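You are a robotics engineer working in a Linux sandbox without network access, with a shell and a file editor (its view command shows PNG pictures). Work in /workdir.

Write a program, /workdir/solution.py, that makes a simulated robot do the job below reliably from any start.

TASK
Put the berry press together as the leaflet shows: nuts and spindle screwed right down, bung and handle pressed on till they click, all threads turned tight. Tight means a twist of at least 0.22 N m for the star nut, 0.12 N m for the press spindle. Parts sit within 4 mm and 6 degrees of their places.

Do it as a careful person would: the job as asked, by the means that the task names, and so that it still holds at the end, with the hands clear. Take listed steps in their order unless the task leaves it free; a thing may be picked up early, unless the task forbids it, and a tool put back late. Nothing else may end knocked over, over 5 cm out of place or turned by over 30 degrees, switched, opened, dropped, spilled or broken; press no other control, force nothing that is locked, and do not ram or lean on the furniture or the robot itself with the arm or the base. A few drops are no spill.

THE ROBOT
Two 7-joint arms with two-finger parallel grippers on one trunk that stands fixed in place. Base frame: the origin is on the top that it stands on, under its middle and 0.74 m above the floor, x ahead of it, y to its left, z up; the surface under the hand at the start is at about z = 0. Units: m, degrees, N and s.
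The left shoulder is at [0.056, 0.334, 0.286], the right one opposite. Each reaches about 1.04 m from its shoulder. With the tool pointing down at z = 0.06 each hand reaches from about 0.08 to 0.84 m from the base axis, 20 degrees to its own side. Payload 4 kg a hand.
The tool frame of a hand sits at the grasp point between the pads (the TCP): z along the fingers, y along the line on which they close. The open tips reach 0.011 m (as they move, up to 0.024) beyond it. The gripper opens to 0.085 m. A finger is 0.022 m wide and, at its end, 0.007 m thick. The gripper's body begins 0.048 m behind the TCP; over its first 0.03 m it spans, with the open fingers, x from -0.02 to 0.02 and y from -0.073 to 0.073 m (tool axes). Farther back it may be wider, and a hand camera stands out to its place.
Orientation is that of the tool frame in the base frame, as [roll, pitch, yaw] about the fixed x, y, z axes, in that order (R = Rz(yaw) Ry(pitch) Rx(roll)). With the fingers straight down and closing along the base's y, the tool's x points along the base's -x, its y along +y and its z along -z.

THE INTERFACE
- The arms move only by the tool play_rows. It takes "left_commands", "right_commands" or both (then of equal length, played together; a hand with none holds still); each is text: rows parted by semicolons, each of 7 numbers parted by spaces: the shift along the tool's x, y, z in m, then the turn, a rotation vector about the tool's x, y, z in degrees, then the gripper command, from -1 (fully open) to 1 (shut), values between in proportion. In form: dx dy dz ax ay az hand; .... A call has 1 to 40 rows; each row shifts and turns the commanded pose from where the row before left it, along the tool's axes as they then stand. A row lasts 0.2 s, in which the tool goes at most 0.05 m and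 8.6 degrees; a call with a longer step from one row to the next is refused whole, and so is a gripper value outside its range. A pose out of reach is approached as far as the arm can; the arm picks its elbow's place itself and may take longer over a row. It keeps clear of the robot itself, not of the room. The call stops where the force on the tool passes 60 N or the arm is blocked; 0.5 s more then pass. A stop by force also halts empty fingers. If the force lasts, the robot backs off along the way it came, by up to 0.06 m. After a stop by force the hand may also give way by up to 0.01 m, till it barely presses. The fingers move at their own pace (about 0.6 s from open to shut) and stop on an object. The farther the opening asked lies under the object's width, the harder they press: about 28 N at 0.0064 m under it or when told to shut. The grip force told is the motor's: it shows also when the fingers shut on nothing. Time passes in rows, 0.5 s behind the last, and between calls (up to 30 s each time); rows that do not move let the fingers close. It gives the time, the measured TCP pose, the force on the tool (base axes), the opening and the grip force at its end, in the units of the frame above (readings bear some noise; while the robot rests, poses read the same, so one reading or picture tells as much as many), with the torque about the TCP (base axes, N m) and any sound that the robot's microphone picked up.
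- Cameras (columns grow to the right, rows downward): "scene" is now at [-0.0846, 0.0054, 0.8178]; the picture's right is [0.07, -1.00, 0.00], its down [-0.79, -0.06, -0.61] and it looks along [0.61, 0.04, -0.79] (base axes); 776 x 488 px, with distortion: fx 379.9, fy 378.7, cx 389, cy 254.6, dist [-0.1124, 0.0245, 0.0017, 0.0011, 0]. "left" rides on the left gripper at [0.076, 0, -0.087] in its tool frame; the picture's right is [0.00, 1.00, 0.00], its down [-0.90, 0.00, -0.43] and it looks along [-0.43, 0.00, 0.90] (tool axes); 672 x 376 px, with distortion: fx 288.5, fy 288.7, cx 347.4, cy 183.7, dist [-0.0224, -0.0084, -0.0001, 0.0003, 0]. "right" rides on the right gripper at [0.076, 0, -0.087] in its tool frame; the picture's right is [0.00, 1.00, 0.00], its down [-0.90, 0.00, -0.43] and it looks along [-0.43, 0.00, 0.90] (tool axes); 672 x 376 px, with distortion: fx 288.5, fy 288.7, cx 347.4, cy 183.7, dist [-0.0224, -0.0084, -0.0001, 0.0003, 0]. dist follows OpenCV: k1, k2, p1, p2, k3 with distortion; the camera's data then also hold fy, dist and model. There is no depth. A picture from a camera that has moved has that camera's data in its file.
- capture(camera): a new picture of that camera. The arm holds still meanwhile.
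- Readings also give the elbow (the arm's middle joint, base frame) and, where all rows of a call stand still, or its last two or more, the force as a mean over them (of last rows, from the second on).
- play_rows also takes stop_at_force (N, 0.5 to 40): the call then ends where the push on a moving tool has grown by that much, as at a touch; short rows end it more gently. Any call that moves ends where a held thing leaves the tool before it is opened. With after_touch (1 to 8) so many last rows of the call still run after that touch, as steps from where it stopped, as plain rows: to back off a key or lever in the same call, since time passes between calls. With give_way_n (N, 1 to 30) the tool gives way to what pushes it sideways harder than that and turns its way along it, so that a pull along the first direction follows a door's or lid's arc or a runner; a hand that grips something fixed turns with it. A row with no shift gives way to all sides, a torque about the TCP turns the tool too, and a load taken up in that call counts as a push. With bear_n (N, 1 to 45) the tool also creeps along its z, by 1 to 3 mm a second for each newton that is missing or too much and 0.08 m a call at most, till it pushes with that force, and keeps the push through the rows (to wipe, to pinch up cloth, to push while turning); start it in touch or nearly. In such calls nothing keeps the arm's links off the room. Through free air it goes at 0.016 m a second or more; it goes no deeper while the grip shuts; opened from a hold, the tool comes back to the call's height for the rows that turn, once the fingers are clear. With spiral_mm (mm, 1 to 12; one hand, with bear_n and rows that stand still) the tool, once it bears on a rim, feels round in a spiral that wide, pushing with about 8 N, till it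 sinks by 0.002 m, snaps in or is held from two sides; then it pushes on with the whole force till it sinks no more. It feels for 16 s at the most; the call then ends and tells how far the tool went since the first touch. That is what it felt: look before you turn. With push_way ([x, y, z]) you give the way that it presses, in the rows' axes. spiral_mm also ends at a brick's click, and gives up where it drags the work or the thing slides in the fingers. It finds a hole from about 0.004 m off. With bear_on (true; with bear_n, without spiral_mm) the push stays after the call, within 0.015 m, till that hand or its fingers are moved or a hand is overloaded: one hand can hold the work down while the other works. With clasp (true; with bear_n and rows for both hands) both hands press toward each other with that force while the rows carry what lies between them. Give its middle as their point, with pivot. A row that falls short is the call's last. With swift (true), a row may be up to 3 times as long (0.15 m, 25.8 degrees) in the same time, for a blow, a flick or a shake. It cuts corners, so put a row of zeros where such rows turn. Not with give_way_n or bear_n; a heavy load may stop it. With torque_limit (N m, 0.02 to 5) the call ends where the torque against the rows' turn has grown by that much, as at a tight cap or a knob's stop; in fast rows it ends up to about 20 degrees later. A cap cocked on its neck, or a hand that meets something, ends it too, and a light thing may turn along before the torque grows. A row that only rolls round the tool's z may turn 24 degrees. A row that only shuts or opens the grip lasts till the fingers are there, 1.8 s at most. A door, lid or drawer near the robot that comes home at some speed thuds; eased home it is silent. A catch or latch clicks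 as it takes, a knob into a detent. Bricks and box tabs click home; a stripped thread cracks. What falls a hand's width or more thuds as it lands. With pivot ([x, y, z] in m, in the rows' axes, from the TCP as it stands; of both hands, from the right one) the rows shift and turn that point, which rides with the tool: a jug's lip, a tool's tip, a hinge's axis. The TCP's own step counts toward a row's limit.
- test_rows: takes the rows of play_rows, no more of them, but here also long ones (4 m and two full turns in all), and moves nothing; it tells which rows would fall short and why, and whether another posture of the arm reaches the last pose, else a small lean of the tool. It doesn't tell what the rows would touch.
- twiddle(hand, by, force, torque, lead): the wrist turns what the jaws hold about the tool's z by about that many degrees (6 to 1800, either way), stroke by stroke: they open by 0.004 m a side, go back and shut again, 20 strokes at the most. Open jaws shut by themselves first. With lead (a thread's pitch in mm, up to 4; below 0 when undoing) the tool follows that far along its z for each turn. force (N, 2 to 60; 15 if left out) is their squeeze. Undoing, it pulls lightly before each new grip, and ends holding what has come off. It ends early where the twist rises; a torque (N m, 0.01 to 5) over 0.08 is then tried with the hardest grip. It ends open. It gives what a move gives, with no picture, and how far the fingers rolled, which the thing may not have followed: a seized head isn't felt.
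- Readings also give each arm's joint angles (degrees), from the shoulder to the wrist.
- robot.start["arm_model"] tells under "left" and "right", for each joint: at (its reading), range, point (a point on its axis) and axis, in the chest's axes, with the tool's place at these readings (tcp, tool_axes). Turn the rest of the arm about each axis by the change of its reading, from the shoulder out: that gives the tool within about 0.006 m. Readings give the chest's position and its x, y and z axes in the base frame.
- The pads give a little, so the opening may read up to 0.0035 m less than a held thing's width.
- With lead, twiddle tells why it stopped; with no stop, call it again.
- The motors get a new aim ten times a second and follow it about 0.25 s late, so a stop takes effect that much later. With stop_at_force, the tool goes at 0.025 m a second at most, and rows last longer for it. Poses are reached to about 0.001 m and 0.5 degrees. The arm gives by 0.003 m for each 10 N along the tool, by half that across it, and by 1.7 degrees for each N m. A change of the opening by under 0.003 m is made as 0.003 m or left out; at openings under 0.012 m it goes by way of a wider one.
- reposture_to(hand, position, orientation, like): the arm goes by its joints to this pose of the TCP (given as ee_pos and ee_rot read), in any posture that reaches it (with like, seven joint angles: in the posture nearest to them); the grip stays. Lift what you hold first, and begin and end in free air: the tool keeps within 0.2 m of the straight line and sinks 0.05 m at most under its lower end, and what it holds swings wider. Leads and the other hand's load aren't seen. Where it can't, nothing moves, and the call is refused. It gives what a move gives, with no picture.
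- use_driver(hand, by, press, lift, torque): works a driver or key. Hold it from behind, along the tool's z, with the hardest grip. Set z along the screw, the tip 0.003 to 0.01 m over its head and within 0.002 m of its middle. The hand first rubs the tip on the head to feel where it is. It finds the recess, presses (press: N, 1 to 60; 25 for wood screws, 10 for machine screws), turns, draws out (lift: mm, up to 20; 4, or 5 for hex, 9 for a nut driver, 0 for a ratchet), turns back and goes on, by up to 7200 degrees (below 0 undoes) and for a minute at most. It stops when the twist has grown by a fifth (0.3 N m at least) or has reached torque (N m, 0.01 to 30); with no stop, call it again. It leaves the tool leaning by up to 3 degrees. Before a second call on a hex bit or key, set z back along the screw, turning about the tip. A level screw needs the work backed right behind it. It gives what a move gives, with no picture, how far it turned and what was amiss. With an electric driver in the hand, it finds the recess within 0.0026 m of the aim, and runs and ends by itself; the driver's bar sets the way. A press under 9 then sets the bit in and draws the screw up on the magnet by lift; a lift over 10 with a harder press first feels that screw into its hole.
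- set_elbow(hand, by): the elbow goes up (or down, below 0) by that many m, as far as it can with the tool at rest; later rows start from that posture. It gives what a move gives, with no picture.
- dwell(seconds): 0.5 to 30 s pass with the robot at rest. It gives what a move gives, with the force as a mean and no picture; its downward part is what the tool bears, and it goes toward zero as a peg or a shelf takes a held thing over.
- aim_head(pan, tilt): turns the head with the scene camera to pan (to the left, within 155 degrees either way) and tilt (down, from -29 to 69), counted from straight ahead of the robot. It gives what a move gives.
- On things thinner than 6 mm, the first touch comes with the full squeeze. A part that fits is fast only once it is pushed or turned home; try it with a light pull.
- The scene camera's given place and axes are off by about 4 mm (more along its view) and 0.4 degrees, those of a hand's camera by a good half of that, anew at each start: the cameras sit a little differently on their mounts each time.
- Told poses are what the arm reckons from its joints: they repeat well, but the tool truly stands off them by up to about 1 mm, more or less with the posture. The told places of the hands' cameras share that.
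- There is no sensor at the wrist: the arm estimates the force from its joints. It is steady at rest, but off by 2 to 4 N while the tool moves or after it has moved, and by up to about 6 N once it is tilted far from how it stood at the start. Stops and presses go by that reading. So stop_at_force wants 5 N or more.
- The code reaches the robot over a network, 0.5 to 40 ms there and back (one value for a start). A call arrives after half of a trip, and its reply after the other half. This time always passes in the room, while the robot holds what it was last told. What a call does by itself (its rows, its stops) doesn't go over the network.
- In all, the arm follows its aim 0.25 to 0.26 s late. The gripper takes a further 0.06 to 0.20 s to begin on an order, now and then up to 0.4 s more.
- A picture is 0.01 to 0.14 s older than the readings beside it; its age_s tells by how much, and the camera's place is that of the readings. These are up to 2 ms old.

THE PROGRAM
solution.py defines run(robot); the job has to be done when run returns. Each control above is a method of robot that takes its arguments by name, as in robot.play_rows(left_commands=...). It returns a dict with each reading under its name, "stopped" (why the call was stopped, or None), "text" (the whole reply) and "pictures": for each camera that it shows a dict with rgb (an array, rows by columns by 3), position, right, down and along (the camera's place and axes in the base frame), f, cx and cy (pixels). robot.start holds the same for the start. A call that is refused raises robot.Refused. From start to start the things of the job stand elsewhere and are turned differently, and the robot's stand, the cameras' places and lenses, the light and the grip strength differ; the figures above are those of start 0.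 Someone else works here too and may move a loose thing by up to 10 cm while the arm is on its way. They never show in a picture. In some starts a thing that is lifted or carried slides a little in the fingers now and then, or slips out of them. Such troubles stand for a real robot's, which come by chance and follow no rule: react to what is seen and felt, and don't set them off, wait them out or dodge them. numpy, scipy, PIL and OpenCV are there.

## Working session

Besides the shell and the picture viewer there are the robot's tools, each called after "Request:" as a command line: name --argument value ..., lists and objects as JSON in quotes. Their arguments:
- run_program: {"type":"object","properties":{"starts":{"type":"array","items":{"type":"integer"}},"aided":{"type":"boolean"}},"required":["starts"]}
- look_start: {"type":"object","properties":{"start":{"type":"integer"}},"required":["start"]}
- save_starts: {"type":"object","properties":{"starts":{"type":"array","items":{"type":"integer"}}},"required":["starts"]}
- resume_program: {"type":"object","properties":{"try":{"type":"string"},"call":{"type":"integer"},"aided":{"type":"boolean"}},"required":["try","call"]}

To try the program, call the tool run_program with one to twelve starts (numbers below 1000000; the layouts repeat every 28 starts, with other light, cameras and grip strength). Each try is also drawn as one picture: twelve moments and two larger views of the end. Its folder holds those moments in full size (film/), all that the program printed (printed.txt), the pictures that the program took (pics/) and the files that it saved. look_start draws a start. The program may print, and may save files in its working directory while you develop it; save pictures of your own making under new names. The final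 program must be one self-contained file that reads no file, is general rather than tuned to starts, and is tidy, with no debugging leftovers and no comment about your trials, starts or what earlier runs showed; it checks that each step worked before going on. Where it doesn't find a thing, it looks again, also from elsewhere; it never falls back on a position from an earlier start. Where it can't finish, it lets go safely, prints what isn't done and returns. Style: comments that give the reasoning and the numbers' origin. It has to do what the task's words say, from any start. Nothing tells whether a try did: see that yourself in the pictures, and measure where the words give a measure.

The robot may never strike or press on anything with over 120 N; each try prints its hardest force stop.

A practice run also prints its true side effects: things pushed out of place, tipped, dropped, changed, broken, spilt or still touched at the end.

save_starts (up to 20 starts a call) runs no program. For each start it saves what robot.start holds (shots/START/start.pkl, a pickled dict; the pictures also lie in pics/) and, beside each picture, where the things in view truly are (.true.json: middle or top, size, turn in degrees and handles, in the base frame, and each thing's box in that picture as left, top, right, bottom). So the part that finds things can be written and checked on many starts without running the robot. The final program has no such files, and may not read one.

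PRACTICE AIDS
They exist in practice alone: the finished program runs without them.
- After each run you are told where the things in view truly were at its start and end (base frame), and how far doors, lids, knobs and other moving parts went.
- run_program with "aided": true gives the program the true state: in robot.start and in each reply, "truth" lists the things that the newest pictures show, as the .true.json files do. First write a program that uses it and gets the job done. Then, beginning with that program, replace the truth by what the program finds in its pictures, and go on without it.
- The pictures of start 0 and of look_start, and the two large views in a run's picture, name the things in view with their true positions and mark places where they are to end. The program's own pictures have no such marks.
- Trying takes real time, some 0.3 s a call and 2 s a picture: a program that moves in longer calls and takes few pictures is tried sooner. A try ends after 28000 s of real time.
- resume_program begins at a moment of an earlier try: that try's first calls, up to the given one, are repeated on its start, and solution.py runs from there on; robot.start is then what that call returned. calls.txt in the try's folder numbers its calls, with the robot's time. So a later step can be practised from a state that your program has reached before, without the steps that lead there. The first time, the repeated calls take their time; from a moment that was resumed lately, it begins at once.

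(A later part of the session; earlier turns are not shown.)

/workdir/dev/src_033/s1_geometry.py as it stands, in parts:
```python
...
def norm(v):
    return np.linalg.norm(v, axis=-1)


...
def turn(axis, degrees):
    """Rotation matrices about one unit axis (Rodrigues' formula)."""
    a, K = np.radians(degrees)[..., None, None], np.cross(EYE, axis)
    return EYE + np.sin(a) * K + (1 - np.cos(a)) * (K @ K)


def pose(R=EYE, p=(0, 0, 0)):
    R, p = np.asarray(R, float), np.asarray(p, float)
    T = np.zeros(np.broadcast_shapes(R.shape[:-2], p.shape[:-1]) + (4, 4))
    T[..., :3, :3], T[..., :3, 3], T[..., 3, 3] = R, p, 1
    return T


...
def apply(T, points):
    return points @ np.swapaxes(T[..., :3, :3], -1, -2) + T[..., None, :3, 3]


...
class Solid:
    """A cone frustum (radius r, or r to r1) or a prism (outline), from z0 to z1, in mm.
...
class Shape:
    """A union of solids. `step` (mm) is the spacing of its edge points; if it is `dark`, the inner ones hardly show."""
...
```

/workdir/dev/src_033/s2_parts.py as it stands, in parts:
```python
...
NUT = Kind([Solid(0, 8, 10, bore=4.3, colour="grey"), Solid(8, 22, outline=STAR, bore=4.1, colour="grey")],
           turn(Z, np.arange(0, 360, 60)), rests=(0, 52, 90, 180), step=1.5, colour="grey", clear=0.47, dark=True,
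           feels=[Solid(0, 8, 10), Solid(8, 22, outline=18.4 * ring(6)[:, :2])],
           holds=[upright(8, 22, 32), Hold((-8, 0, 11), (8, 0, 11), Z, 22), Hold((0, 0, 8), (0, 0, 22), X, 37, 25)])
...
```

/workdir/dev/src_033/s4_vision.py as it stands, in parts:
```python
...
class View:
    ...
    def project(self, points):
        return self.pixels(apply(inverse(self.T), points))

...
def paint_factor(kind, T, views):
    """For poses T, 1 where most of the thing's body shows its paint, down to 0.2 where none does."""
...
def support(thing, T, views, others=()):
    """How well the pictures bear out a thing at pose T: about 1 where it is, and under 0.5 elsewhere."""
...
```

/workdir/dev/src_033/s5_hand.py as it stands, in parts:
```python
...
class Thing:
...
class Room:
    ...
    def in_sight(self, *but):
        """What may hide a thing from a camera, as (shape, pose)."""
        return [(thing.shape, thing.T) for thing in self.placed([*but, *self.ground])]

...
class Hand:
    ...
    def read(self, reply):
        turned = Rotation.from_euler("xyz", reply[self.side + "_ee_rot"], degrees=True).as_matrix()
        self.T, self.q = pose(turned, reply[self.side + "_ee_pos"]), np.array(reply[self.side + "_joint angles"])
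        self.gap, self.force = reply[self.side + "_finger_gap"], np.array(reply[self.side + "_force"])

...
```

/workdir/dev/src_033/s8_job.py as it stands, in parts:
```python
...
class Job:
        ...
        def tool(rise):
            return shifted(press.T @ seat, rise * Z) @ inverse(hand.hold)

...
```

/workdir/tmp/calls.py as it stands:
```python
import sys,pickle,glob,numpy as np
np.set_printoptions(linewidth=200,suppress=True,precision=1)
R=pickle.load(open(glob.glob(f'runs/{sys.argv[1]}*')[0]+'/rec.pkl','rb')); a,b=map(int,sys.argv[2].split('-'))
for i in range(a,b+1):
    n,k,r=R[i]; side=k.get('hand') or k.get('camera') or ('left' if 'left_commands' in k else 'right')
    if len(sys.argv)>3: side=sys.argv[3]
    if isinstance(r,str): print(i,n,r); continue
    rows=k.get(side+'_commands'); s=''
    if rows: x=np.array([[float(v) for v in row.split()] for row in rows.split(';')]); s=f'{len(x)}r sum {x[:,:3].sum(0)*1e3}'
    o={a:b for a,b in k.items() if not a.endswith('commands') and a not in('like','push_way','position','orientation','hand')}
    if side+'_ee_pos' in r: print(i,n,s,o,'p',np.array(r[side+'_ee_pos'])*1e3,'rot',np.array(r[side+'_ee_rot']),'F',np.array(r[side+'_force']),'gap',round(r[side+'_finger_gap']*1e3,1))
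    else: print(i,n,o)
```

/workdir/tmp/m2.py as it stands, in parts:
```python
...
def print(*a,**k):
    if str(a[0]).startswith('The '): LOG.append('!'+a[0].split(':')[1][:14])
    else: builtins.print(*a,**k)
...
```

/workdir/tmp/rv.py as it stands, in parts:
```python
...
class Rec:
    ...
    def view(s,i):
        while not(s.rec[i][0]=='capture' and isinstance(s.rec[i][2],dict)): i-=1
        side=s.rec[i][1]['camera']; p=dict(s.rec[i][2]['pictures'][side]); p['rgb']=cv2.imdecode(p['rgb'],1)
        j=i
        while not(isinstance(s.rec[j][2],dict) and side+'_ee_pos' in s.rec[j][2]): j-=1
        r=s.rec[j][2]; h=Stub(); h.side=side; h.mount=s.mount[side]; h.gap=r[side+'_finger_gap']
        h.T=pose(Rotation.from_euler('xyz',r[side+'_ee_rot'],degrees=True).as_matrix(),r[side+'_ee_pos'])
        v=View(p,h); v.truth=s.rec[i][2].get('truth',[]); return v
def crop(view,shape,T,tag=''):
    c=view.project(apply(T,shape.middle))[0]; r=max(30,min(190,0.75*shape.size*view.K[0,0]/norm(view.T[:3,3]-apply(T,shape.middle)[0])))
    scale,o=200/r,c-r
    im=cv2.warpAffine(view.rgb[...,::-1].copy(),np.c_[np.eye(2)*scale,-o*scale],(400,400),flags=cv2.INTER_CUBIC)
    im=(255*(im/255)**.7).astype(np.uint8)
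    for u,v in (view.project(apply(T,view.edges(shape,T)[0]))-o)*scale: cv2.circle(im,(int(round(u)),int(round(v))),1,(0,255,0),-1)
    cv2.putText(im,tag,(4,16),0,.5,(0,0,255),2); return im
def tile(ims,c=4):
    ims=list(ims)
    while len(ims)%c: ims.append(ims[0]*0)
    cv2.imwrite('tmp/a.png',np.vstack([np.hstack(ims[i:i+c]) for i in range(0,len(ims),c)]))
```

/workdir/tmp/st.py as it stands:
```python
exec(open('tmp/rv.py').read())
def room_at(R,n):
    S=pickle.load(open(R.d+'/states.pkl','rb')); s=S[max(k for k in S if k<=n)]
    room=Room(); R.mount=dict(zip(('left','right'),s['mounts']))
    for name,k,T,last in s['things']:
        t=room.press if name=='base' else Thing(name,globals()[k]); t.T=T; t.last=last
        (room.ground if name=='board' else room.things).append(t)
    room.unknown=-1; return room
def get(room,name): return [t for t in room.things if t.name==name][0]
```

Request:
run_program --starts '[23,25,27,38,44,46]' --aided true

```text
start 23: the program ran to its end; ended at 1538 s after 566 calls; force stops 0; side effects: none; picture: runs/033_start23/film.png
truly, at the start (base frame, m): berry press base middle [0.469, 0.02, 0.089], turned -175.0 degrees; drain plate middle [0.64, -0.2, 0.024], turned 92.0 degrees; press basket middle [0.626, -0.343, 0.052], turned -173.0 degrees; wooden ram middle [0.462, -0.275, 0.055], turned -146.0 degrees; press yoke middle [0.55, 0.296, 0.02], turned 94.0 degrees; spacer sleeve middle [0.452, 0.213, 0.075], turned 92.0 degrees; spacer sleeve middle [0.45, 0.283, 0.075], turned 92.0 degrees; star nut middle [0.612, 0.227, 0.02], turned 38.0 degrees; star nut middle [0.631, 0.296, 0.02], turned 88.0 degrees; press spindle middle [0.424, 0.393, 0.021], turned -13.0 degrees; press handle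 middle [0.542, 0.527, 0.012], turned -159.0 degrees; outlet bung middle [0.679, 0.336, 0.018], turned 135.0 degrees; berry press leaflet middle [0.226, 0.019, 0.133], turned 90.0 degrees; press parts board middle [0.574, -0.277, 0.005], turned 92.0 degrees; press fittings board middle [0.549, 0.326, 0.02], turned 92.0 degrees
truly, at the end (base frame, m): berry press base middle [0.469, 0.02, 0.089], turned -175.0 degrees; drain plate middle [0.471, 0.001, 0.037], turned 120.0 degrees; press basket middle [0.47, 0.002, 0.071], turned -90.0 degrees; wooden ram middle [0.47, 0.002, 0.098], turned -122.0 degrees; press yoke middle [0.471, 0.002, 0.161], turned 5.0 degrees; spacer sleeve middle [0.556, 0.009, 0.084], turned 71.0 degrees; spacer sleeve middle [0.386, -0.006, 0.084], turned 44.0 degrees; star nut middle [0.555, 0.01, 0.177], turned 40.0 degrees; star nut middle [0.386, -0.006, 0.177], turned 39.0 degrees; press spindle middle [0.471, 0.002, 0.19], turned 134.0 degrees; press handle middle [0.471, 0.002, 0.234], turned -174.0 degrees; outlet bung middle [0.463, 0.078, 0.046], turned 81.0 degrees
truly, parts that move: citrus press lever turns from 80 (shut) to 0 (open) degrees: 80 at the start, 80 to 80 on the way, 80 at the end
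The bung: it doesn't lie as it was seen before.
The ram: it has left the fingers.
The spindle: it doesn't lie as it was seen before.
The handle: it has slid in the fingers.
The handle: it has slid in the fingers.
The handle: it has slid in the fingers.
The handle: it has slid in the fingers.
The press is put together.

start 25: the program ran to its end; ended at 1466 s after 528 calls; force stops 0; side effects: none; picture: runs/033_start25/film.png
truly, at the start (base frame, m): berry press base middle [0.49, -0.01, 0.089], turned 5.0 degrees; drain plate middle [0.554, -0.223, 0.024], turned 101.0 degrees; press basket middle [0.542, -0.381, 0.052], turned -24.0 degrees; wooden ram middle [0.369, -0.311, 0.055], turned -74.0 degrees; press yoke middle [0.485, 0.245, 0.02], turned 92.0 degrees; spacer sleeve middle [0.385, 0.165, 0.075], turned 90.0 degrees; spacer sleeve middle [0.385, 0.235, 0.075], turned 90.0 degrees; star nut middle [0.595, 0.17, 0.02], turned 43.0 degrees; star nut middle [0.585, 0.24, 0.02], turned 90.0 degrees; press spindle middle [0.345, 0.279, 0.015], turned -109.0 degrees; press handle middle [0.466, 0.437, 0.018], turned 69.0 degrees; outlet bung middle [0.555, 0.313, 0.018], turned 164.0 degrees; press fittings board middle [0.485, 0.275, 0.02], turned 90.0 degrees; press parts board middle [0.501, -0.309, 0.005], turned 101.0 degrees; berry press leaflet middle [0.165, -0.036, 0.133], turned 93.0 degrees
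truly, at the end (base frame, m): berry press base middle [0.49, -0.01, 0.089], turned 5.0 degrees; drain plate middle [0.489, 0.009, 0.037], turned 120.0 degrees; press basket middle [0.488, 0.01, 0.071], turned 59.0 degrees; wooden ram middle [0.489, 0.009, 0.098], turned -78.0 degrees; press yoke middle [0.489, 0.009, 0.161], turned 5.0 degrees; spacer sleeve middle [0.404, 0.001, 0.084], turned 65.0 degrees; spacer sleeve middle [0.573, 0.015, 0.084], turned 53.0 degrees; star nut middle [0.573, 0.016, 0.177], turned 98.0 degrees; star nut middle [0.404, 0.001, 0.177], turned 41.0 degrees; press spindle middle [0.489, 0.009, 0.19], turned 143.0 degrees; press handle middle [0.489, 0.009, 0.234], turned 5.0 degrees; outlet bung middle [0.495, -0.068, 0.046], turned 111.0 degrees; citrus press lever middle [0.14, 0.652, 0.386], turned to 80.0 degrees (shut 80.0, open 0.0)
truly, parts that move: citrus press lever turns from 80 (shut) to 0 (open) degrees: 80 at the start, 80 to 80 on the way, 80 at the end
The bung: it has slid in the fingers.
The spindle: it doesn't lie as it was seen before.
The press is put together.

start 27: the program ran to its end; ended at 1912 s after 693 calls; force stops 0; side effects: none; picture: runs/033_start27/film.png
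truly, at the start (base frame, m): berry press base middle [0.546, 0.067, 0.089], turned 121.0 degrees; drain plate middle [0.43, -0.133, 0.024], turned 45.0 degrees; press basket middle [0.287, -0.201, 0.052], turned 57.0 degrees; wooden ram middle [0.309, 0.018, 0.055], turned -33.0 degrees; press yoke middle [0.728, 0.254, 0.02], turned 47.0 degrees; spacer sleeve middle [0.601, 0.269, 0.075], turned 45.0 degrees; spacer sleeve middle [0.651, 0.318, 0.075], turned 45.0 degrees; star nut middle [0.742, 0.127, 0.02], turned 45.0 degrees; star nut middle [0.796, 0.215, 0.02], turned 31.0 degrees; press spindle middle [0.695, 0.396, 0.021], turned -149.0 degrees; press handle middle [0.845, 0.388, 0.021], turned -72.0 degrees; outlet bung middle [0.882, 0.228, 0.018], turned -35.0 degrees; berry press leaflet middle [0.292, 0.296, 0.133], turned 55.0 degrees; press parts board middle [0.329, -0.137, 0.005], turned 45.0 degrees; press fittings board middle [0.75, 0.276, 0.02], turned 45.0 degrees
truly, at the end (base frame, m): berry press base middle [0.546, 0.067, 0.089], turned 122.0 degrees; drain plate middle [0.531, 0.058, 0.037], turned 78.0 degrees; press basket middle [0.53, 0.057, 0.071], turned 128.0 degrees; wooden ram middle [0.531, 0.057, 0.098], turned -7.0 degrees; press yoke middle [0.531, 0.058, 0.161], turned -59.0 degrees; spacer sleeve middle [0.486, 0.13, 0.084], turned 27.0 degrees; spacer sleeve middle [0.576, -0.016, 0.084], turned -11.0 degrees; star nut middle [0.486, 0.13, 0.177], turned 36.0 degrees; star nut middle [0.575, -0.015, 0.177], turned 40.0 degrees; press spindle middle [0.531, 0.058, 0.19], turned 178.0 degrees; press handle middle [0.531, 0.058, 0.234], turned -58.0 degrees; outlet bung middle [0.596, 0.097, 0.046], turned 26.0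 degrees
truly, parts that move: citrus press lever turns from 80 (shut) to 0 (open) degrees: 80 at the start, 80 to 80 on the way, 80 at the end
The ram: it has left the fingers.
The star nut: it has slid in the fingers.
The spindle: it doesn't lie as it was seen before.
The handle: it has left the fingers.
The handle: no hand can get at it.
The handle: it has slid in the fingers.
The press is put together.

start 38: the program ran to its end; ended at 1437 s after 496 calls; force stops 0; side effects: none; picture: runs/033_start38/film.png
truly, at the start (base frame, m): berry press base middle [0.555, 0.068, 0.089], turned -37.0 degrees; drain plate middle [0.376, -0.294, 0.024], turned -54.0 degrees; press basket middle [0.269, -0.19, 0.052], turned 18.0 degrees; wooden ram middle [0.309, -0.008, 0.055], turned 173.0 degrees; press yoke middle [0.756, 0.274, 0.02], turned 40.0 degrees; spacer sleeve middle [0.632, 0.303, 0.075], turned 38.0 degrees; spacer sleeve middle [0.687, 0.346, 0.075], turned 38.0 degrees; star nut middle [0.755, 0.146, 0.02], turned 38.0 degrees; star nut middle [0.795, 0.221, 0.02], turned 139.0 degrees; press spindle middle [0.709, 0.413, 0.015], turned 114.0 degrees; press handle middle [0.873, 0.365, 0.021], turned 128.0 degrees; outlet bung middle [0.833, 0.269, 0.018], turned 159.0 degrees; press parts board middle [0.325, -0.141, 0.005], turned 43.0 degrees; berry press leaflet middle [0.253, 0.235, 0.133], turned 52.0 degrees
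truly, at the end (base frame, m): berry press base middle [0.554, 0.068, 0.089], turned -37.0 degrees; drain plate middle [0.567, 0.084, 0.037], turned -12.0 degrees; press basket middle [0.566, 0.084, 0.071], turned 22.0 degrees; wooden ram middle [0.566, 0.084, 0.098], turned -155.0 degrees; press yoke middle [0.565, 0.082, 0.161], turned -37.0 degrees; spacer sleeve middle [0.634, 0.031, 0.084], turned 5.0 degrees; spacer sleeve middle [0.498, 0.135, 0.084], turned 15.0 degrees; star nut middle [0.498, 0.134, 0.177], turned -2.0 degrees; star nut middle [0.633, 0.031, 0.177], turned 117.0 degrees; press spindle middle [0.565, 0.082, 0.19], turned -24.0 degrees; press handle middle [0.565, 0.082, 0.234], turned -37.0 degrees; outlet bung middle [0.519, 0.022, 0.046], turned 67.0 degrees
truly, parts that move: citrus press lever turns from 80 (shut) to 0 (open) degrees: 80 at the start, 80 to 80 on the way, 80 at the end
The press is put together.

start 44: the program ran to its end; ended at 1374 s after 456 calls; force stops 0; side effects: none; picture: runs/033_start44/film.png
truly, at the start (base frame, m): berry press base middle [0.509, -0.06, 0.089], turned 19.0 degrees; drain plate middle [0.598, -0.285, 0.024], turned 125.0 degrees; press basket middle [0.378, -0.436, 0.052], turned 74.0 degrees; wooden ram middle [0.363, -0.273, 0.055], turned 87.0 degrees; press yoke middle [0.485, 0.195, 0.02], turned 92.0 degrees; spacer sleeve middle [0.385, 0.115, 0.075], turned 90.0 degrees; spacer sleeve middle [0.385, 0.185, 0.075], turned 90.0 degrees; star nut middle [0.641, 0.183, 0.011], turned -143.0 degrees; star nut middle [0.548, 0.218, 0.02], turned 41.0 degrees; press spindle middle [0.333, 0.235, 0.019], turned -179.0 degrees; press handle middle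 [0.442, 0.368, 0.021], turned -121.0 degrees; outlet bung middle [0.563, 0.279, 0.018], turned 120.0 degrees; press fittings board middle [0.485, 0.225, 0.02], turned 90.0 degrees; press parts board middle [0.472, -0.366, 0.005], turned 89.0 degrees; berry press leaflet middle [0.156, -0.029, 0.133], turned 89.0 degrees
truly, at the end (base frame, m): berry press base middle [0.509, -0.06, 0.089], turned 19.0 degrees; drain plate middle [0.503, -0.042, 0.037], turned 158.0 degrees; press basket middle [0.504, -0.041, 0.071], turned 154.0 degrees; wooden ram middle [0.503, -0.042, 0.098], turned 70.0 degrees; press yoke middle [0.503, -0.043, 0.161], turned -160.0 degrees; spacer sleeve middle [0.423, -0.071, 0.084], turned 67.0 degrees; spacer sleeve middle [0.583, -0.015, 0.084], turned 39.0 degrees; star nut middle [0.423, -0.071, 0.177], turned 107.0 degrees; star nut middle [0.583, -0.015, 0.177], turned -29.0 degrees; press spindle middle [0.503, -0.043, 0.19], turned 126.0 degrees; press handle middle [0.503, -0.043, 0.234], turned -160.0 degrees; outlet bung middle [0.528, -0.115, 0.046], turned 155.0 degrees
The press is put together.

start 46: the program ran to its end; ended at 2182 s after 910 calls; force stops 0; side effects: none; picture: runs/033_start46/film.png
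truly, at the start (base frame, m): berry press base middle [0.525, 0.082, 0.089], turned -144.0 degrees; drain plate middle [0.444, -0.147, 0.024], turned 50.0 degrees; press basket middle [0.372, -0.29, 0.052], turned -115.0 degrees; wooden ram middle [0.234, -0.097, 0.055], turned 105.0 degrees; press yoke middle [0.749, 0.331, 0.02], turned -135.0 degrees; spacer sleeve middle [0.608, 0.267, 0.075], turned 45.0 degrees; spacer sleeve middle [0.658, 0.317, 0.075], turned 45.0 degrees; star nut middle [0.749, 0.125, 0.02], turned 45.0 degrees; star nut middle [0.808, 0.215, 0.02], turned -161.0 degrees; press spindle middle [0.692, 0.387, 0.021], turned 58.0 degrees; press handle middle [0.894, 0.346, 0.021], turned -76.0 degrees; outlet bung middle [0.858, 0.189, 0.018], turned 29.0 degrees; berry press leaflet middle [0.399, 0.376, 0.133], turned 45.0 degrees; press parts board middle [0.343, -0.161, 0.005], turned 50.0 degrees; press fittings board middle [0.756, 0.274, 0.02], turned 45.0 degrees
truly, at the end (base frame, m): berry press base middle [0.525, 0.082, 0.089], turned -143.0 degrees; drain plate middle [0.535, 0.067, 0.037], turned 78.0 degrees; press basket middle [0.535, 0.067, 0.071], turned -89.0 degrees; wooden ram middle [0.537, 0.068, 0.098], turned 152.0 degrees; press yoke middle [0.536, 0.068, 0.161], turned -144.0 degrees; spacer sleeve middle [0.468, 0.018, 0.084], turned 13.0 degrees; spacer sleeve middle [0.603, 0.118, 0.084], turned 15.0 degrees; star nut middle [0.448, 0.063, 0.029], turned -3.0 degrees; star nut middle [0.467, 0.017, 0.177], turned 130.0 degrees; press spindle middle [0.684, 0.393, 0.021], turned 134.0 degrees; press handle middle [0.894, 0.346, 0.021], turned -76.0 degrees; outlet bung middle [0.49, 0.129, 0.046],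 turned -180.0 degrees
truly, parts that move: citrus press lever turns from 80 (shut) to 0 (open) degrees: 80 at the start, 80 to 80 on the way, 80 at the end; nut mill crank turns from 0 (shut) to 360 (open) degrees: -72000 at the start, -72000 to -72000 on the way, -72000 at the end
The star nut: it doesn't lie as it was seen before.
Stopped: it is nowhere to be seen. Not fitted: star nut, spindle, handle.
```

```bash
cd /workdir && sed -n '/DONE yoke/,$p' runs/033_start46/log.txt | cut -c1-190 | head -44
```

```text
[  1089 #488 c 188] DONE yoke
[  1089 #488 c 188] ATTEMPT star nut
[  1089 #488 c 192]   pick star nut ('left', 32, array([-3.6,  0. , 27.5]), array([ 0.3,  0. , -1. ]), 'lean', 15)
[  1098 #493 c 192]   search star nut r0.01 n1 -> 0.74 mid [808.8 215.1  19. ] tilt 0 err [ 0.8  0.1 -1. ]
[  1098 #493 c 192]   confirm star nut 0.76 d [ 0.9 -0.  -0. ] r [-0.1  0.6 -0.1] mid [808.6 215.1  19. ] tilt 1 err [ 0.6  0.1 -1. ]
[  1103 #496 c 192]   closed left 31.9 of 32
[  1107 #499 c 192]   held star nut 0.84  vs grip d [-0.1  0.  -0. ] r [ 0.   1.6 -0. ] mid [808.1 214.6  77.8] tilt 2 err [ 1.1 -0.4 -1.2]
[  1107 #499 c 192]   put_down
[  1113 #503 c 193]   held star nut 0.78  vs grip d [-0.  0. -0.] r [ 0.   2.4 -0. ] mid [ 434.7 -107.8   88.7] tilt 1 err [ 0.7  0.2 -1.3]
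[  1122 #504 c 193]     play_rows {'stop_at_force': 7} ['stopped in row 37 (left hand): the force on the '] p [ 430.  -107.7   35.5] F [1.2 0.6 2.5] gap 31.9
[  1126 #506 c 193]   pick star nut ('right', 32, array([ 0.,  0., 30.]), array([ 0.,  0., -1.]), 'lean', 0)
[  1141 #515 c 193]   search star nut r0.01 n1 -> 0.92 mid [ 432.7 -105.7   19. ] tilt 0 err [-1.3  1.3 -1. ]
[  1141 #515 c 193]   confirm star nut 0.90 d [-1.6  2.3 -0.1] r [-0.2 -0.1  0.2] mid [ 432.9 -106.    18.9] tilt 0 err [-1.1  1.  -1.1]
[  1147 #518 c 193]   closed right 31.9 of 32
[  1151 #521 c 194]   held star nut 0.52  vs grip d [-0.3 -0.  -0.2] r [ 0.  -0.2 -0. ] mid [ 432.5 -106.5   77.6] tilt 0 err [-0.5  1.5 -2.4]
[  1156 #526 c 194]   held star nut 0.37 SLID vs grip d [-0.2  0.  -0.1] r [ 0.  -0.7 -0. ] mid [465.3  17.  207.2] tilt 0 err [-0.7  1.  -2.8]
[  1172 #534 c 195]   HELD2 star nut 0.18 vs grip d [ 0.8  0.1 -1.4] r [ 0.  -0.2 -0. ] mid [465.3  18.1 208.5] tilt 0 err [-0.7  2.1 -1.5]
[  1172 #534 c 195]   HELD2 star nut 0.18 vs grip d [ 0.8  0.1 -1.4] r [ 0.  -0.2 -0. ] mid [465.3  18.1 208.5] tilt 0 err [-0.7  2.1 -1.5]
[  1187 #540 c 196]   press 0.82 d [0.4 1.7 0. ] r [-0.   0.   0.5] at [534.9  68.4  -0.9]
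[  1190 #543 c 196]   held star nut 0.36 SLID vs grip d [-0.2  0.  -0.1] r [ 0.  -0.8 -0. ] mid [466.8  18.1 199. ] tilt 1 err [-0.2  1.1 -3. ]
[  1205 #551 c 198]   HELD2 star nut 0.23 vs grip d [ 0.8  0.1 -1.4] r [ 0.  -0.2 -0. ] mid [466.8  19.2 200.2] tilt 0 err [-0.2  2.2 -1.8]
[  1205 #551 c 198]   HELD2 star nut 0.23 vs grip d [ 0.8  0.1 -1.4] r [ 0.  -0.2 -0. ] mid [466.8  19.2 200.2] tilt 0 err [-0.2  2.2 -1.8]
[  1220 #557 c 199]   press 0.76 d [0.5 0.2 0. ] r [-0.  0.  0.] at [535.4  68.6  -0.9]
[  1224 #559 c 199]     play_rows {'stop_at_force': 7} ['stopped in row 11 (right hand): the force on the'] p [467.2  18.2 202.2] F [-0.1 -1.6  1.2] gap 31.9
[  1224 #559 c 199]   inserted off 0.4 -1.3 0.0 cost 39
[  1224 #559 c 199]   screw_home
[  1225 #560 c 199]     play_rows {'bear_n': 4} [] p [467.2  18.2 202.1] F [-0.7 -2.3  4.4] gap 31.9
[  1229 #561 c 199]     play_rows {'bear_n': 4} [] p [468.3  16.8 201.5] F [ 2.  -1.1  6.2] gap 31.9
[  1292 #564 c 199]     twiddle {'hand': 'right', 'by': 720.0, 'force': 15, 'torque': 0.36, 'lead': 1.5} ['fingers rolled: 720.0'] p [467.   17.2 198.6] F [ 0.9 -1.1  0.2] gap 47.7
[  1353 #566 c 199]     twiddle {'hand': 'right', 'by': 720.0, 'force': 15, 'torque': 0.36, 'lead': 1.5} ['fingers rolled: 720.0'] p [467.4  17.2 196.9] F [1.  0.5 2.1] gap 48.0
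[  1410 #568 c 199]     twiddle {'hand': 'right', 'by': 720.0, 'force': 15, 'torque': 0.36, 'lead': 1.5} ['fingers rolled: 606.0', 'stopped: the twist at the wrist rose to the torq'] p [467.
[  1422 #570 c 199]     twiddle {'hand': 'right', 'by': 60.0, 'force': 15, 'torque': 0.36, 'lead': 1.5} ['fingers rolled: 1.0', 'stopped: the twist at the wrist rose to the torq'] p [466.8  
[  1426 #574 c 199]   seated star nut n1 0.44 off 0.1 -0.5 0.1 mid [466.9  18.  175.5] tilt 0 err [-0.1  1.  -1.5]
[  1426 #574 c 199] DONE star nut
[  1426 #574 c 199] ATTEMPT star nut
[  1426 #574 c 203]   pick star nut ('left', 32, array([ 3.6,  0. , 27.5]), array([-0.3,  0. , -1. ]), 'lean', 15)
[  1441 #581 c 203]   search star nut r0.01 n1 -> 0.76 mid [748.6 124.1  19. ] tilt 0 err [-0.4 -0.9 -1. ]
[  1441 #581 c 203]   confirm star nut 0.79 d [-0.1 -1.3  0.1] r [0.6 0.1 1.4] mid [748.6 124.2  19. ] tilt 1 err [-0.4 -0.8 -1. ]
[  1448 #584 c 203]   closed left 31.9 of 32
[  1452 #587 c 204]   held star nut 0.27 SLID vs grip d [-0.  0. -0.] r [ 0.  -0.2 -0. ] mid [747.9 124.5  76.3] tilt 1 err [-0.1 -1.5 -1.7]
[  1467 #592 c 204]   HELD2 star nut 0.31 vs grip d [-1.   0.1  0.8] r [-0. -0.  0.] mid [747.6 125.2  75.3] tilt 1 err [-0.4 -0.8 -2.7]
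[  1467 #592 c 204]   HELD2 star nut 0.31 vs grip d [-1.   0.1  0.8] r [-0. -0.  0.] mid [747.6 125.2  75.3] tilt 1 err [-0.4 -0.8 -2.7]
[  1473 #594 c 205]   put_down
[  1478 #598 c 205]   held star nut 0.31 SLID vs grip d [-0.6  0.1 -0.4] r [-0.1 -0.3  0. ] mid [ 435.6 -105.8   88.9] tilt 0 err [-1.4  0.2 -1.1]
```

View /workdir/runs/033_start46/film.png

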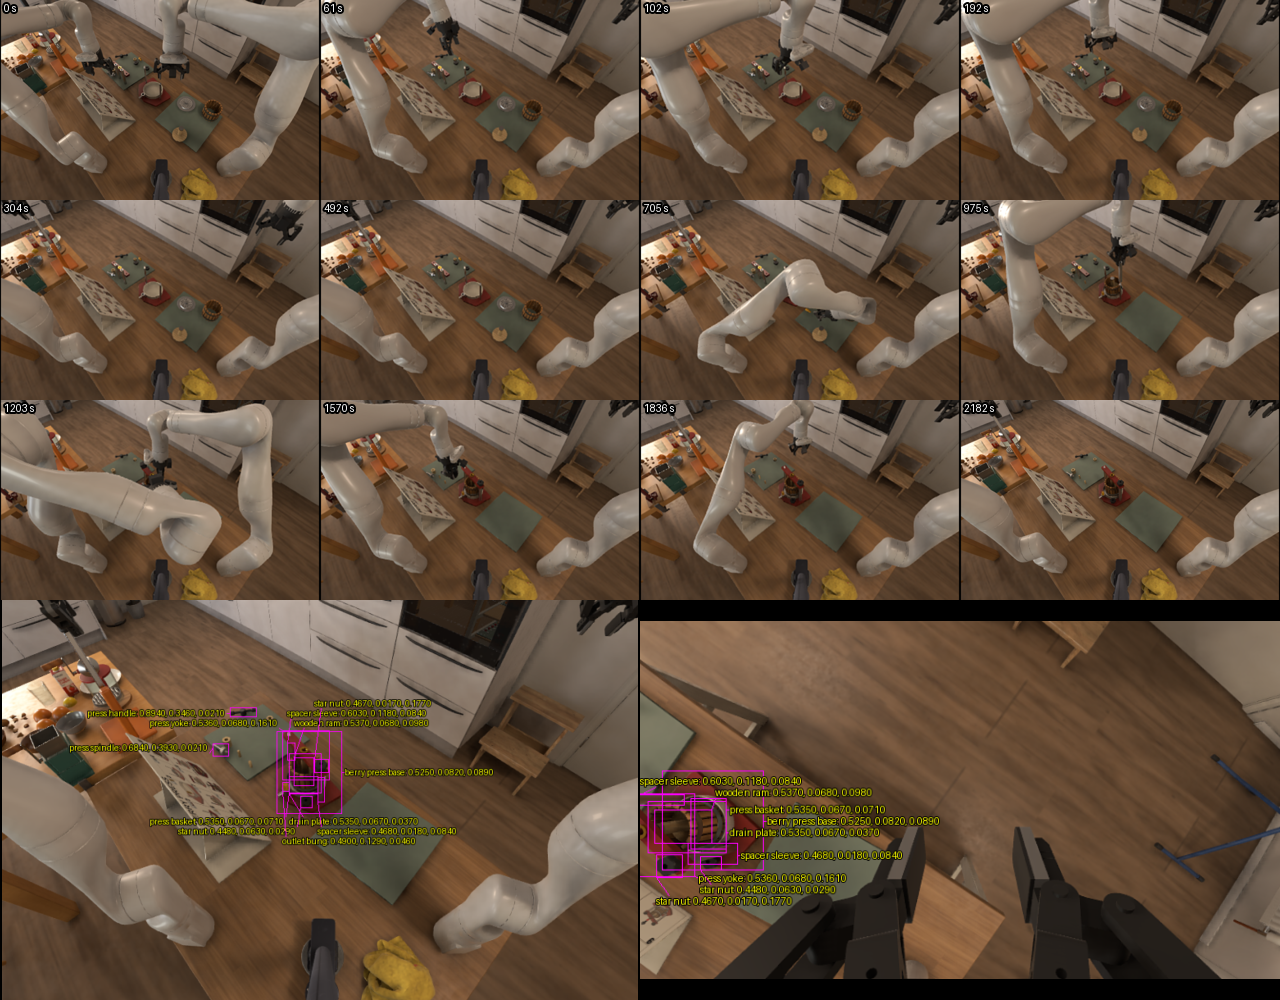

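```bash
cd /workdir && sed -n '/DONE yoke/,$p' runs/033_start46/log.txt | cut -c1-170 | sed -n 45,72p
```

```text
[  1503 #609 c 207]   HELD2 star nut 0.39 vs grip d [-0.6  0.1 -0.3] r [-0.  0.  0.] mid [ 435.7 -105.8   88.7] tilt 0 err [-1.3  0.2 -1.3]
[  1503 #609 c 207]   HELD2 star nut 0.39 vs grip d [-0.6  0.1 -0.3] r [-0.  0.  0.] mid [ 435.7 -105.8   88.7] tilt 0 err [-1.3  0.2 -1.3]
[  1584 #624 c 208]     play_rows {'stop_at_force': 7} ['stopped in row 26 (left hand): the force on the '] p [451.3  61.8 174. ] F [-1.   1.7 -0.2] gap 31.9
[  1585 #625 c 208]     play_rows {} ['heard: thud'] p [450.7  62.7 173.2] F [-3.3  4.4 -1.3] gap 42.8
[  1587 #626 c 208]   pick star nut ('left', 32, array([ 0.,  0., 30.]), array([ 0.,  0., -1.]), 'lean', 0)
[  1593 #631 c 209]   search star nut r0.04 n1 -> 0.10 mid [ 467.2 -101.9   22.7] tilt 52 err [  19.2 -164.9   -6.3]
[  1593 #631 c 209] TROUBLE in confirm : it doesn't lie as it was seen before
[  1593 #631 c 209] ATTEMPT star nut
[  1593 #631 c 209]   locate
[  1619 #644 c 209]   search star nut r0.16 n3 -> 0.00 
[  1627 #650 c 209]   search star nut r0.16 n2 -> 0.00 
[  1652 #662 c 210]   search star nut r0.16 n2 -> 0.04 mid [538.3 140.7  30.7] tilt 52 err [90.3 77.7  1.7]
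[  1667 #670 c 211]   search star nut r0.16 n2 -> 0.00 
[  1679 #677 c 211]   search star nut r0.16 n2 -> 0.00 
[  1688 #683 c 212]   search star nut r0.16 n2 -> 0.07 mid [ 117.1 -292.8   13.6] tilt 52 err [-330.9 -355.8  -15.4]
[  1708 #694 c 213]   search star nut r0.16 n2 -> 0.06 mid [245. -80.  19.] tilt 0 err [-203. -143.  -10.]
[  1726 #703 c 213]   search star nut r0.16 n2 -> 0.00 
[  1742 #712 c 214]   search star nut r0.16 n2 -> 0.15 mid [743.6  84.7  19. ] tilt 0 err [295.6  21.7 -10. ]
[  1770 #721 c 214]   search star nut r0.16 n2 -> 0.00 
[  1790 #731 c 215]   search star nut r0.16 n2 -> 0.10 mid [575.5 261.9  22.6] tilt 52 err [127.5 198.9  -6.4]
[  1808 #739 c 215]   search star nut r0.16 n2 -> 0.00 
[  1838 #748 c 216]   search star nut r0.16 n2 -> 0.09 mid [840.  193.3  19. ] tilt 0 err [392.  130.3 -10. ]
[  1854 #758 c 217]   search star nut r0.16 n2 -> 0.33 mid [  93.7 -327.1   15. ] tilt 90 err [-354.3 -390.1  -14. ]
[  1871 #768 c 218]   search star nut r0.16 n2 -> 0.05 mid [243.4 350.2  14.9] tilt 90 err [-204.6  287.2  -14.1]
[  1884 #774 c 219]   search star nut r0.16 n2 -> 0.03 mid [735.5 176.6  23.9] tilt 90 err [287.5 113.6  -5.1]
[  1898 #783 c 219]   search star nut r0.16 n2 -> 0.00 
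[  1917 #794 c 220]   search star nut r0.16 n2 -> 0.13 mid [ 82.2 362.4  14.9] tilt 90 err [-365.8  299.4  -14.1]
[  1939 #801 c 221]   search star nut r0.16 n2 -> 0.13 mid [877.5 319.2  22.7] tilt 52 err [429.5 256.2  -6.3]
```

```bash
cd /workdir && python tmp/calls.py 033_start46 592-626 left | grep -v capture | cut -c1-150; echo; python tmp/calls.py 033_start46 598-624 right | grep -v capture | cut -c1-120 | grep repos
```

```text
593 reposture_to  {} p [747.1 127.8  92.9] rot [179.9 -14.4 -76. ] F [ 0.2  0.2 -1.4] gap 31.9
594 reposture_to  {} p [747.2 127.7  92.9] rot [179.9 -14.4 -76.1] F [ 0.3  0.2 -1.4] gap 31.9
595 reposture_to  {} p [ 438.1 -103.8  275.4] rot [ 179.9  -15.1 -140. ] F [ 1.   2.1 -0.2] gap 31.9
596 reposture_to  {} p [ 438.2 -103.9  105.2] rot [-179.7  -15.2 -140.2] F [ 0.5 -0.1  1.4] gap 31.9
597 dwell  {'seconds': 0.5} p [ 438.  -103.9  105.2] rot [-179.8  -15.2 -140.2] F [ 0.6 -0.3  1.2] gap 31.9
599 reposture_to  {} p [ 438.1 -103.9  105.2] rot [-179.8  -15.2 -140.2] F [ 0.4 -0.3  1.2] gap 31.9
600 reposture_to  {} p [ 438.1 -103.9  105.2] rot [-179.8  -15.2 -140.2] F [ 0.5 -0.3  1.3] gap 31.9
601 reposture_to  {} p [ 438.1 -103.9  105.2] rot [-179.8  -15.2 -140.2] F [ 0.4 -0.3  1.3] gap 31.9
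602 reposture_to  {} p [ 438.1 -104.   105.3] rot [-179.8  -15.2 -140.2] F [ 0.5 -0.3  1.3] gap 31.9
603 reposture_to  {} p [ 438.1 -104.   105.2] rot [-179.8  -15.2 -140.2] F [ 0.6 -0.2  1.3] gap 31.9
604 reposture_to  {} p [ 438.  -103.9  105.1] rot [-179.8  -15.2 -140.2] F [ 0.5 -0.2  1.2] gap 31.9
605 reposture_to  {} p [ 438.  -103.9  105.2] rot [-179.8  -15.2 -140.2] F [ 0.5 -0.2  1.3] gap 31.9
606 reposture_to  {} p [ 438.  -103.9  105.1] rot [-179.8  -15.2 -140.2] F [ 0.4 -0.2  1.2] gap 31.9
607 reposture_to  {} p [ 438.1 -103.9  105.1] rot [-179.8  -15.2 -140.2] F [ 0.4 -0.2  1.2] gap 31.9
608 dwell  {'seconds': 0.5} p [ 438.1 -103.9  105.2] rot [-179.8  -15.2 -140.2] F [ 0.4 -0.3  1.2] gap 31.9
610 reposture_to  {} p [453.8 -90.6 182.1] rot [-179.8  -15.1 -140.2] F [ 0.8  0.1 -1.1] gap 31.9
611 reposture_to  {} p [602.9 209.6 395.1] rot [-167.7   -4.4 -111.8] F [-0.6 -0.6  0.4] gap 31.9
612 reposture_to  {} p [482.5 499.5 589. ] rot [-155.5    4.2  -76.9] F [ 0.3 -0.7  1.4] gap 31.9
613 reposture_to  {} p [483.  499.1 588.7] rot [-155.5    4.2  -77. ] F [ 0.5 -0.6  1.3] gap 31.9
614 reposture_to  {} p [483.  499.  588.7] rot [-155.5    4.2  -77. ] F [ 0.4 -0.7  1.5] gap 31.9
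615 reposture_to  {} p [483.2 499.2 588.4] rot [-155.6    4.2  -77. ] F [ 0.3 -0.6  1.5] gap 31.9
616 reposture_to  {} p [483.2 499.1 588.4] rot [-155.5    4.2  -77. ] F [ 0.2 -0.7  1.4] gap 31.9
617 play_rows 40r sum [60.7 32.8 40.3] {'stop_at_force': 7} p [479.1 441.2 534.1] rot [-158.7    3.7  -83.6] F [-0.2  0.4  2. ] gap 31.9
618 play_rows 40r sum [61.3 24.7 44.9] {'stop_at_force': 7} p [473.6 384.  480. ] rot [-161.7    3.3  -89.5] F [0.6 0.2 1.5] gap 31.9
619 play_rows 40r sum [60.9 16.4 49. ] {'stop_at_force': 7} p [469.9 326.6 426. ] rot [-164.9    2.1  -95.9] F [-0.1  0.2  1.2] gap 31.9
620 play_rows 40r sum [59.5  8.  52.8] {'stop_at_force': 7} p [466.3 268.  371. ] rot [-167.9    0.6 -101.9] F [-0.5  1.3  2. ] gap 31.9
621 play_rows 40r sum [57.1 -0.3 56. ] {'stop_at_force': 7} p [461.5 210.1 316.5] rot [-170.6   -1.2 -108.2] F [ 1.1  0.6 -0.7] gap 31.9
622 play_rows 40r sum [53.7 -8.6 58.6] {'stop_at_force': 7} p [457.6 152.  260.9] rot [-173.1   -3.1 -113.9] F [0.1 2.  1.4] gap 31.9
623 play_rows 40r sum [ 49.3 -16.5  60.7] {'stop_at_force': 7} p [453.7  94.2 206.5] rot [-175.5   -5.3 -119.6] F [-0.4  0.4 -0.2] gap 31.9
624 play_rows 40r sum [ 44.1 -24.1  62.2] {'stop_at_force': 7} p [451.3  61.8 174. ] rot [-177.    -6.6 -123. ] F [-1.   1.7 -0.2] gap 31.9
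625 play_rows 1r sum [0. 0. 0.] {} p [450.7  62.7 173.2] rot [-177.4   -6.9 -123.4] F [-3.3  4.4 -1.3] gap 42.8
626 play_rows 7r sum [  0.   0. -70.] {} p [452.8  70.  244.9] rot [-176.9   -6.9 -123.5] F [ 0.2  0.3 -1. ] gap 42.8

599 reposture_to  {} p [ 453.5 -389.7  537.4] rot [163.6  -5.1  80.7] F [ 2.3 -2.7  0. ] gap 43.1
600 reposture_to  {} p [ 387.1 -280.   498.5] rot [172.2  -6.5  83.7] F [ 1.7 -1.1  0.9] gap 43.1
601 reposture_to  {} p [ 300.9 -199.5  449.5] rot [179.9   0.2  87. ] F [-0.1 -1.9  2.7] gap 43.1
602 reposture_to  {} p [ 315.9 -196.9  347.7] rot [-179.5   -0.6   88.2] F [-0.2  1.3  0.9] gap 43.1
603 reposture_to  {} p [ 303.5 -204.4  250.2] rot [180.   -0.1  90.2] F [1.1 0.1 1.4] gap 43.1
604 reposture_to  {} p [ 268.7 -205.8  226.1] rot [-169.4   14.5  106.5] F [-1.1 -0.8  1.8] gap 43.1
605 reposture_to  {} p [ 276.  -191.1  213.8] rot [-164.8   40.2  127.5] F [ 0.6 -1.6  1. ] gap 43.1
606 reposture_to  {} p [ 276.3 -102.7  254.3] rot [-179.6   72.4  140.5] F [ 2.4 -2.1 -1.2] gap 43.1
607 reposture_to  {} p [345.8 -30.3 133.9] rot [-179.5   72.5  140. ] F [0.4 0.  0.8] gap 43.1
610 reposture_to  {} p [345.1 -30.5 135.1] rot [-179.6   72.5  140.3] F [0.9 0.5 0.1] gap 43.1
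611 reposture_to  {} p [345.1 -30.4 135.1] rot [-179.6   72.5  140.3] F [0.8 0.4 0.1] gap 43.1
612 reposture_to  {} p [345.  -30.4 135. ] rot [-179.6   72.5  140.4] F [0.8 0.5 0. ] gap 43.1
613 reposture_to  {} p [330.7 -25.8 250.7] rot [167.8  38.   91.6] F [ 0.8 -0.8  0.1] gap 43.1
614 reposture_to  {} p [300.5  -0.2 450.4] rot [180.    0.   76.2] F [ 0.6 -0.4 -1.7] gap 43.1
615 reposture_to  {} p [ 481.1 -208.1  514.1] rot [175.7 -11.4  37.1] F [ 1.8  1.4 -1.5] gap 43.1
616 reposture_to  {} p [ 483.5 -500.1  589.1] rot [171.3 -23.5  -0.8] F [ 1.   2.7 -0.1] gap 43.1
```

```bash
cd /workdir && cat > tmp/n1.py <<'E'
exec(open('tmp/st.py').read())
R=Rec('033_start46'); room=room_at(R,640); nut=Thing('nut',NUT); T=pose(turn(Z,-3),(0.448,0.063,0.017))
ims=[]
caps=[i for i in range(630,760) if R.rec[i][0]=='capture']
for i in caps:
    v=R.view(i); uv=v.project(apply(T,NUT.shape.middle))[0]
    if 0<uv[0]<672 and 0<uv[1]<376 and len(ims)<8:
        s=support(nut,T,[v],room.in_sight()); ims.append(crop(v,NUT.shape,T,f'{i} {s:.2f} paint {paint_factor(NUT,T,[v]):.2f}'))
for i,p in ((521,None),(587,None),(598,None),(609,None)):
    v=R.view(i); t=[t for t in v.truth if t['name']=='star nut']; t=min(t,key=lambda t:norm(np.array(t['centre'])-v.tool[:3,3]))
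    T2=pose(turn(Z,t['turn'] if 'turn' in t else 0),np.array(t['centre'])-Z*0.012); ims.append(crop(v,Shape([Solid(0,.1,.1)],1),T2,f'{i}') if 0 else crop(v,NUT.shape,T2,f'{i} {v.rgb.mean():.0f}'))
print(t); tile(ims)
E
python tmp/n1.py
```

```text
{'name': 'star nut', 'centre': [0.437, -0.106, 0.09], 'size': [0.037, 0.032, 0.022], 'yaw': -20.0, 'tilt': 1, 'foot_top_z': [0.079, 0.101]}
```

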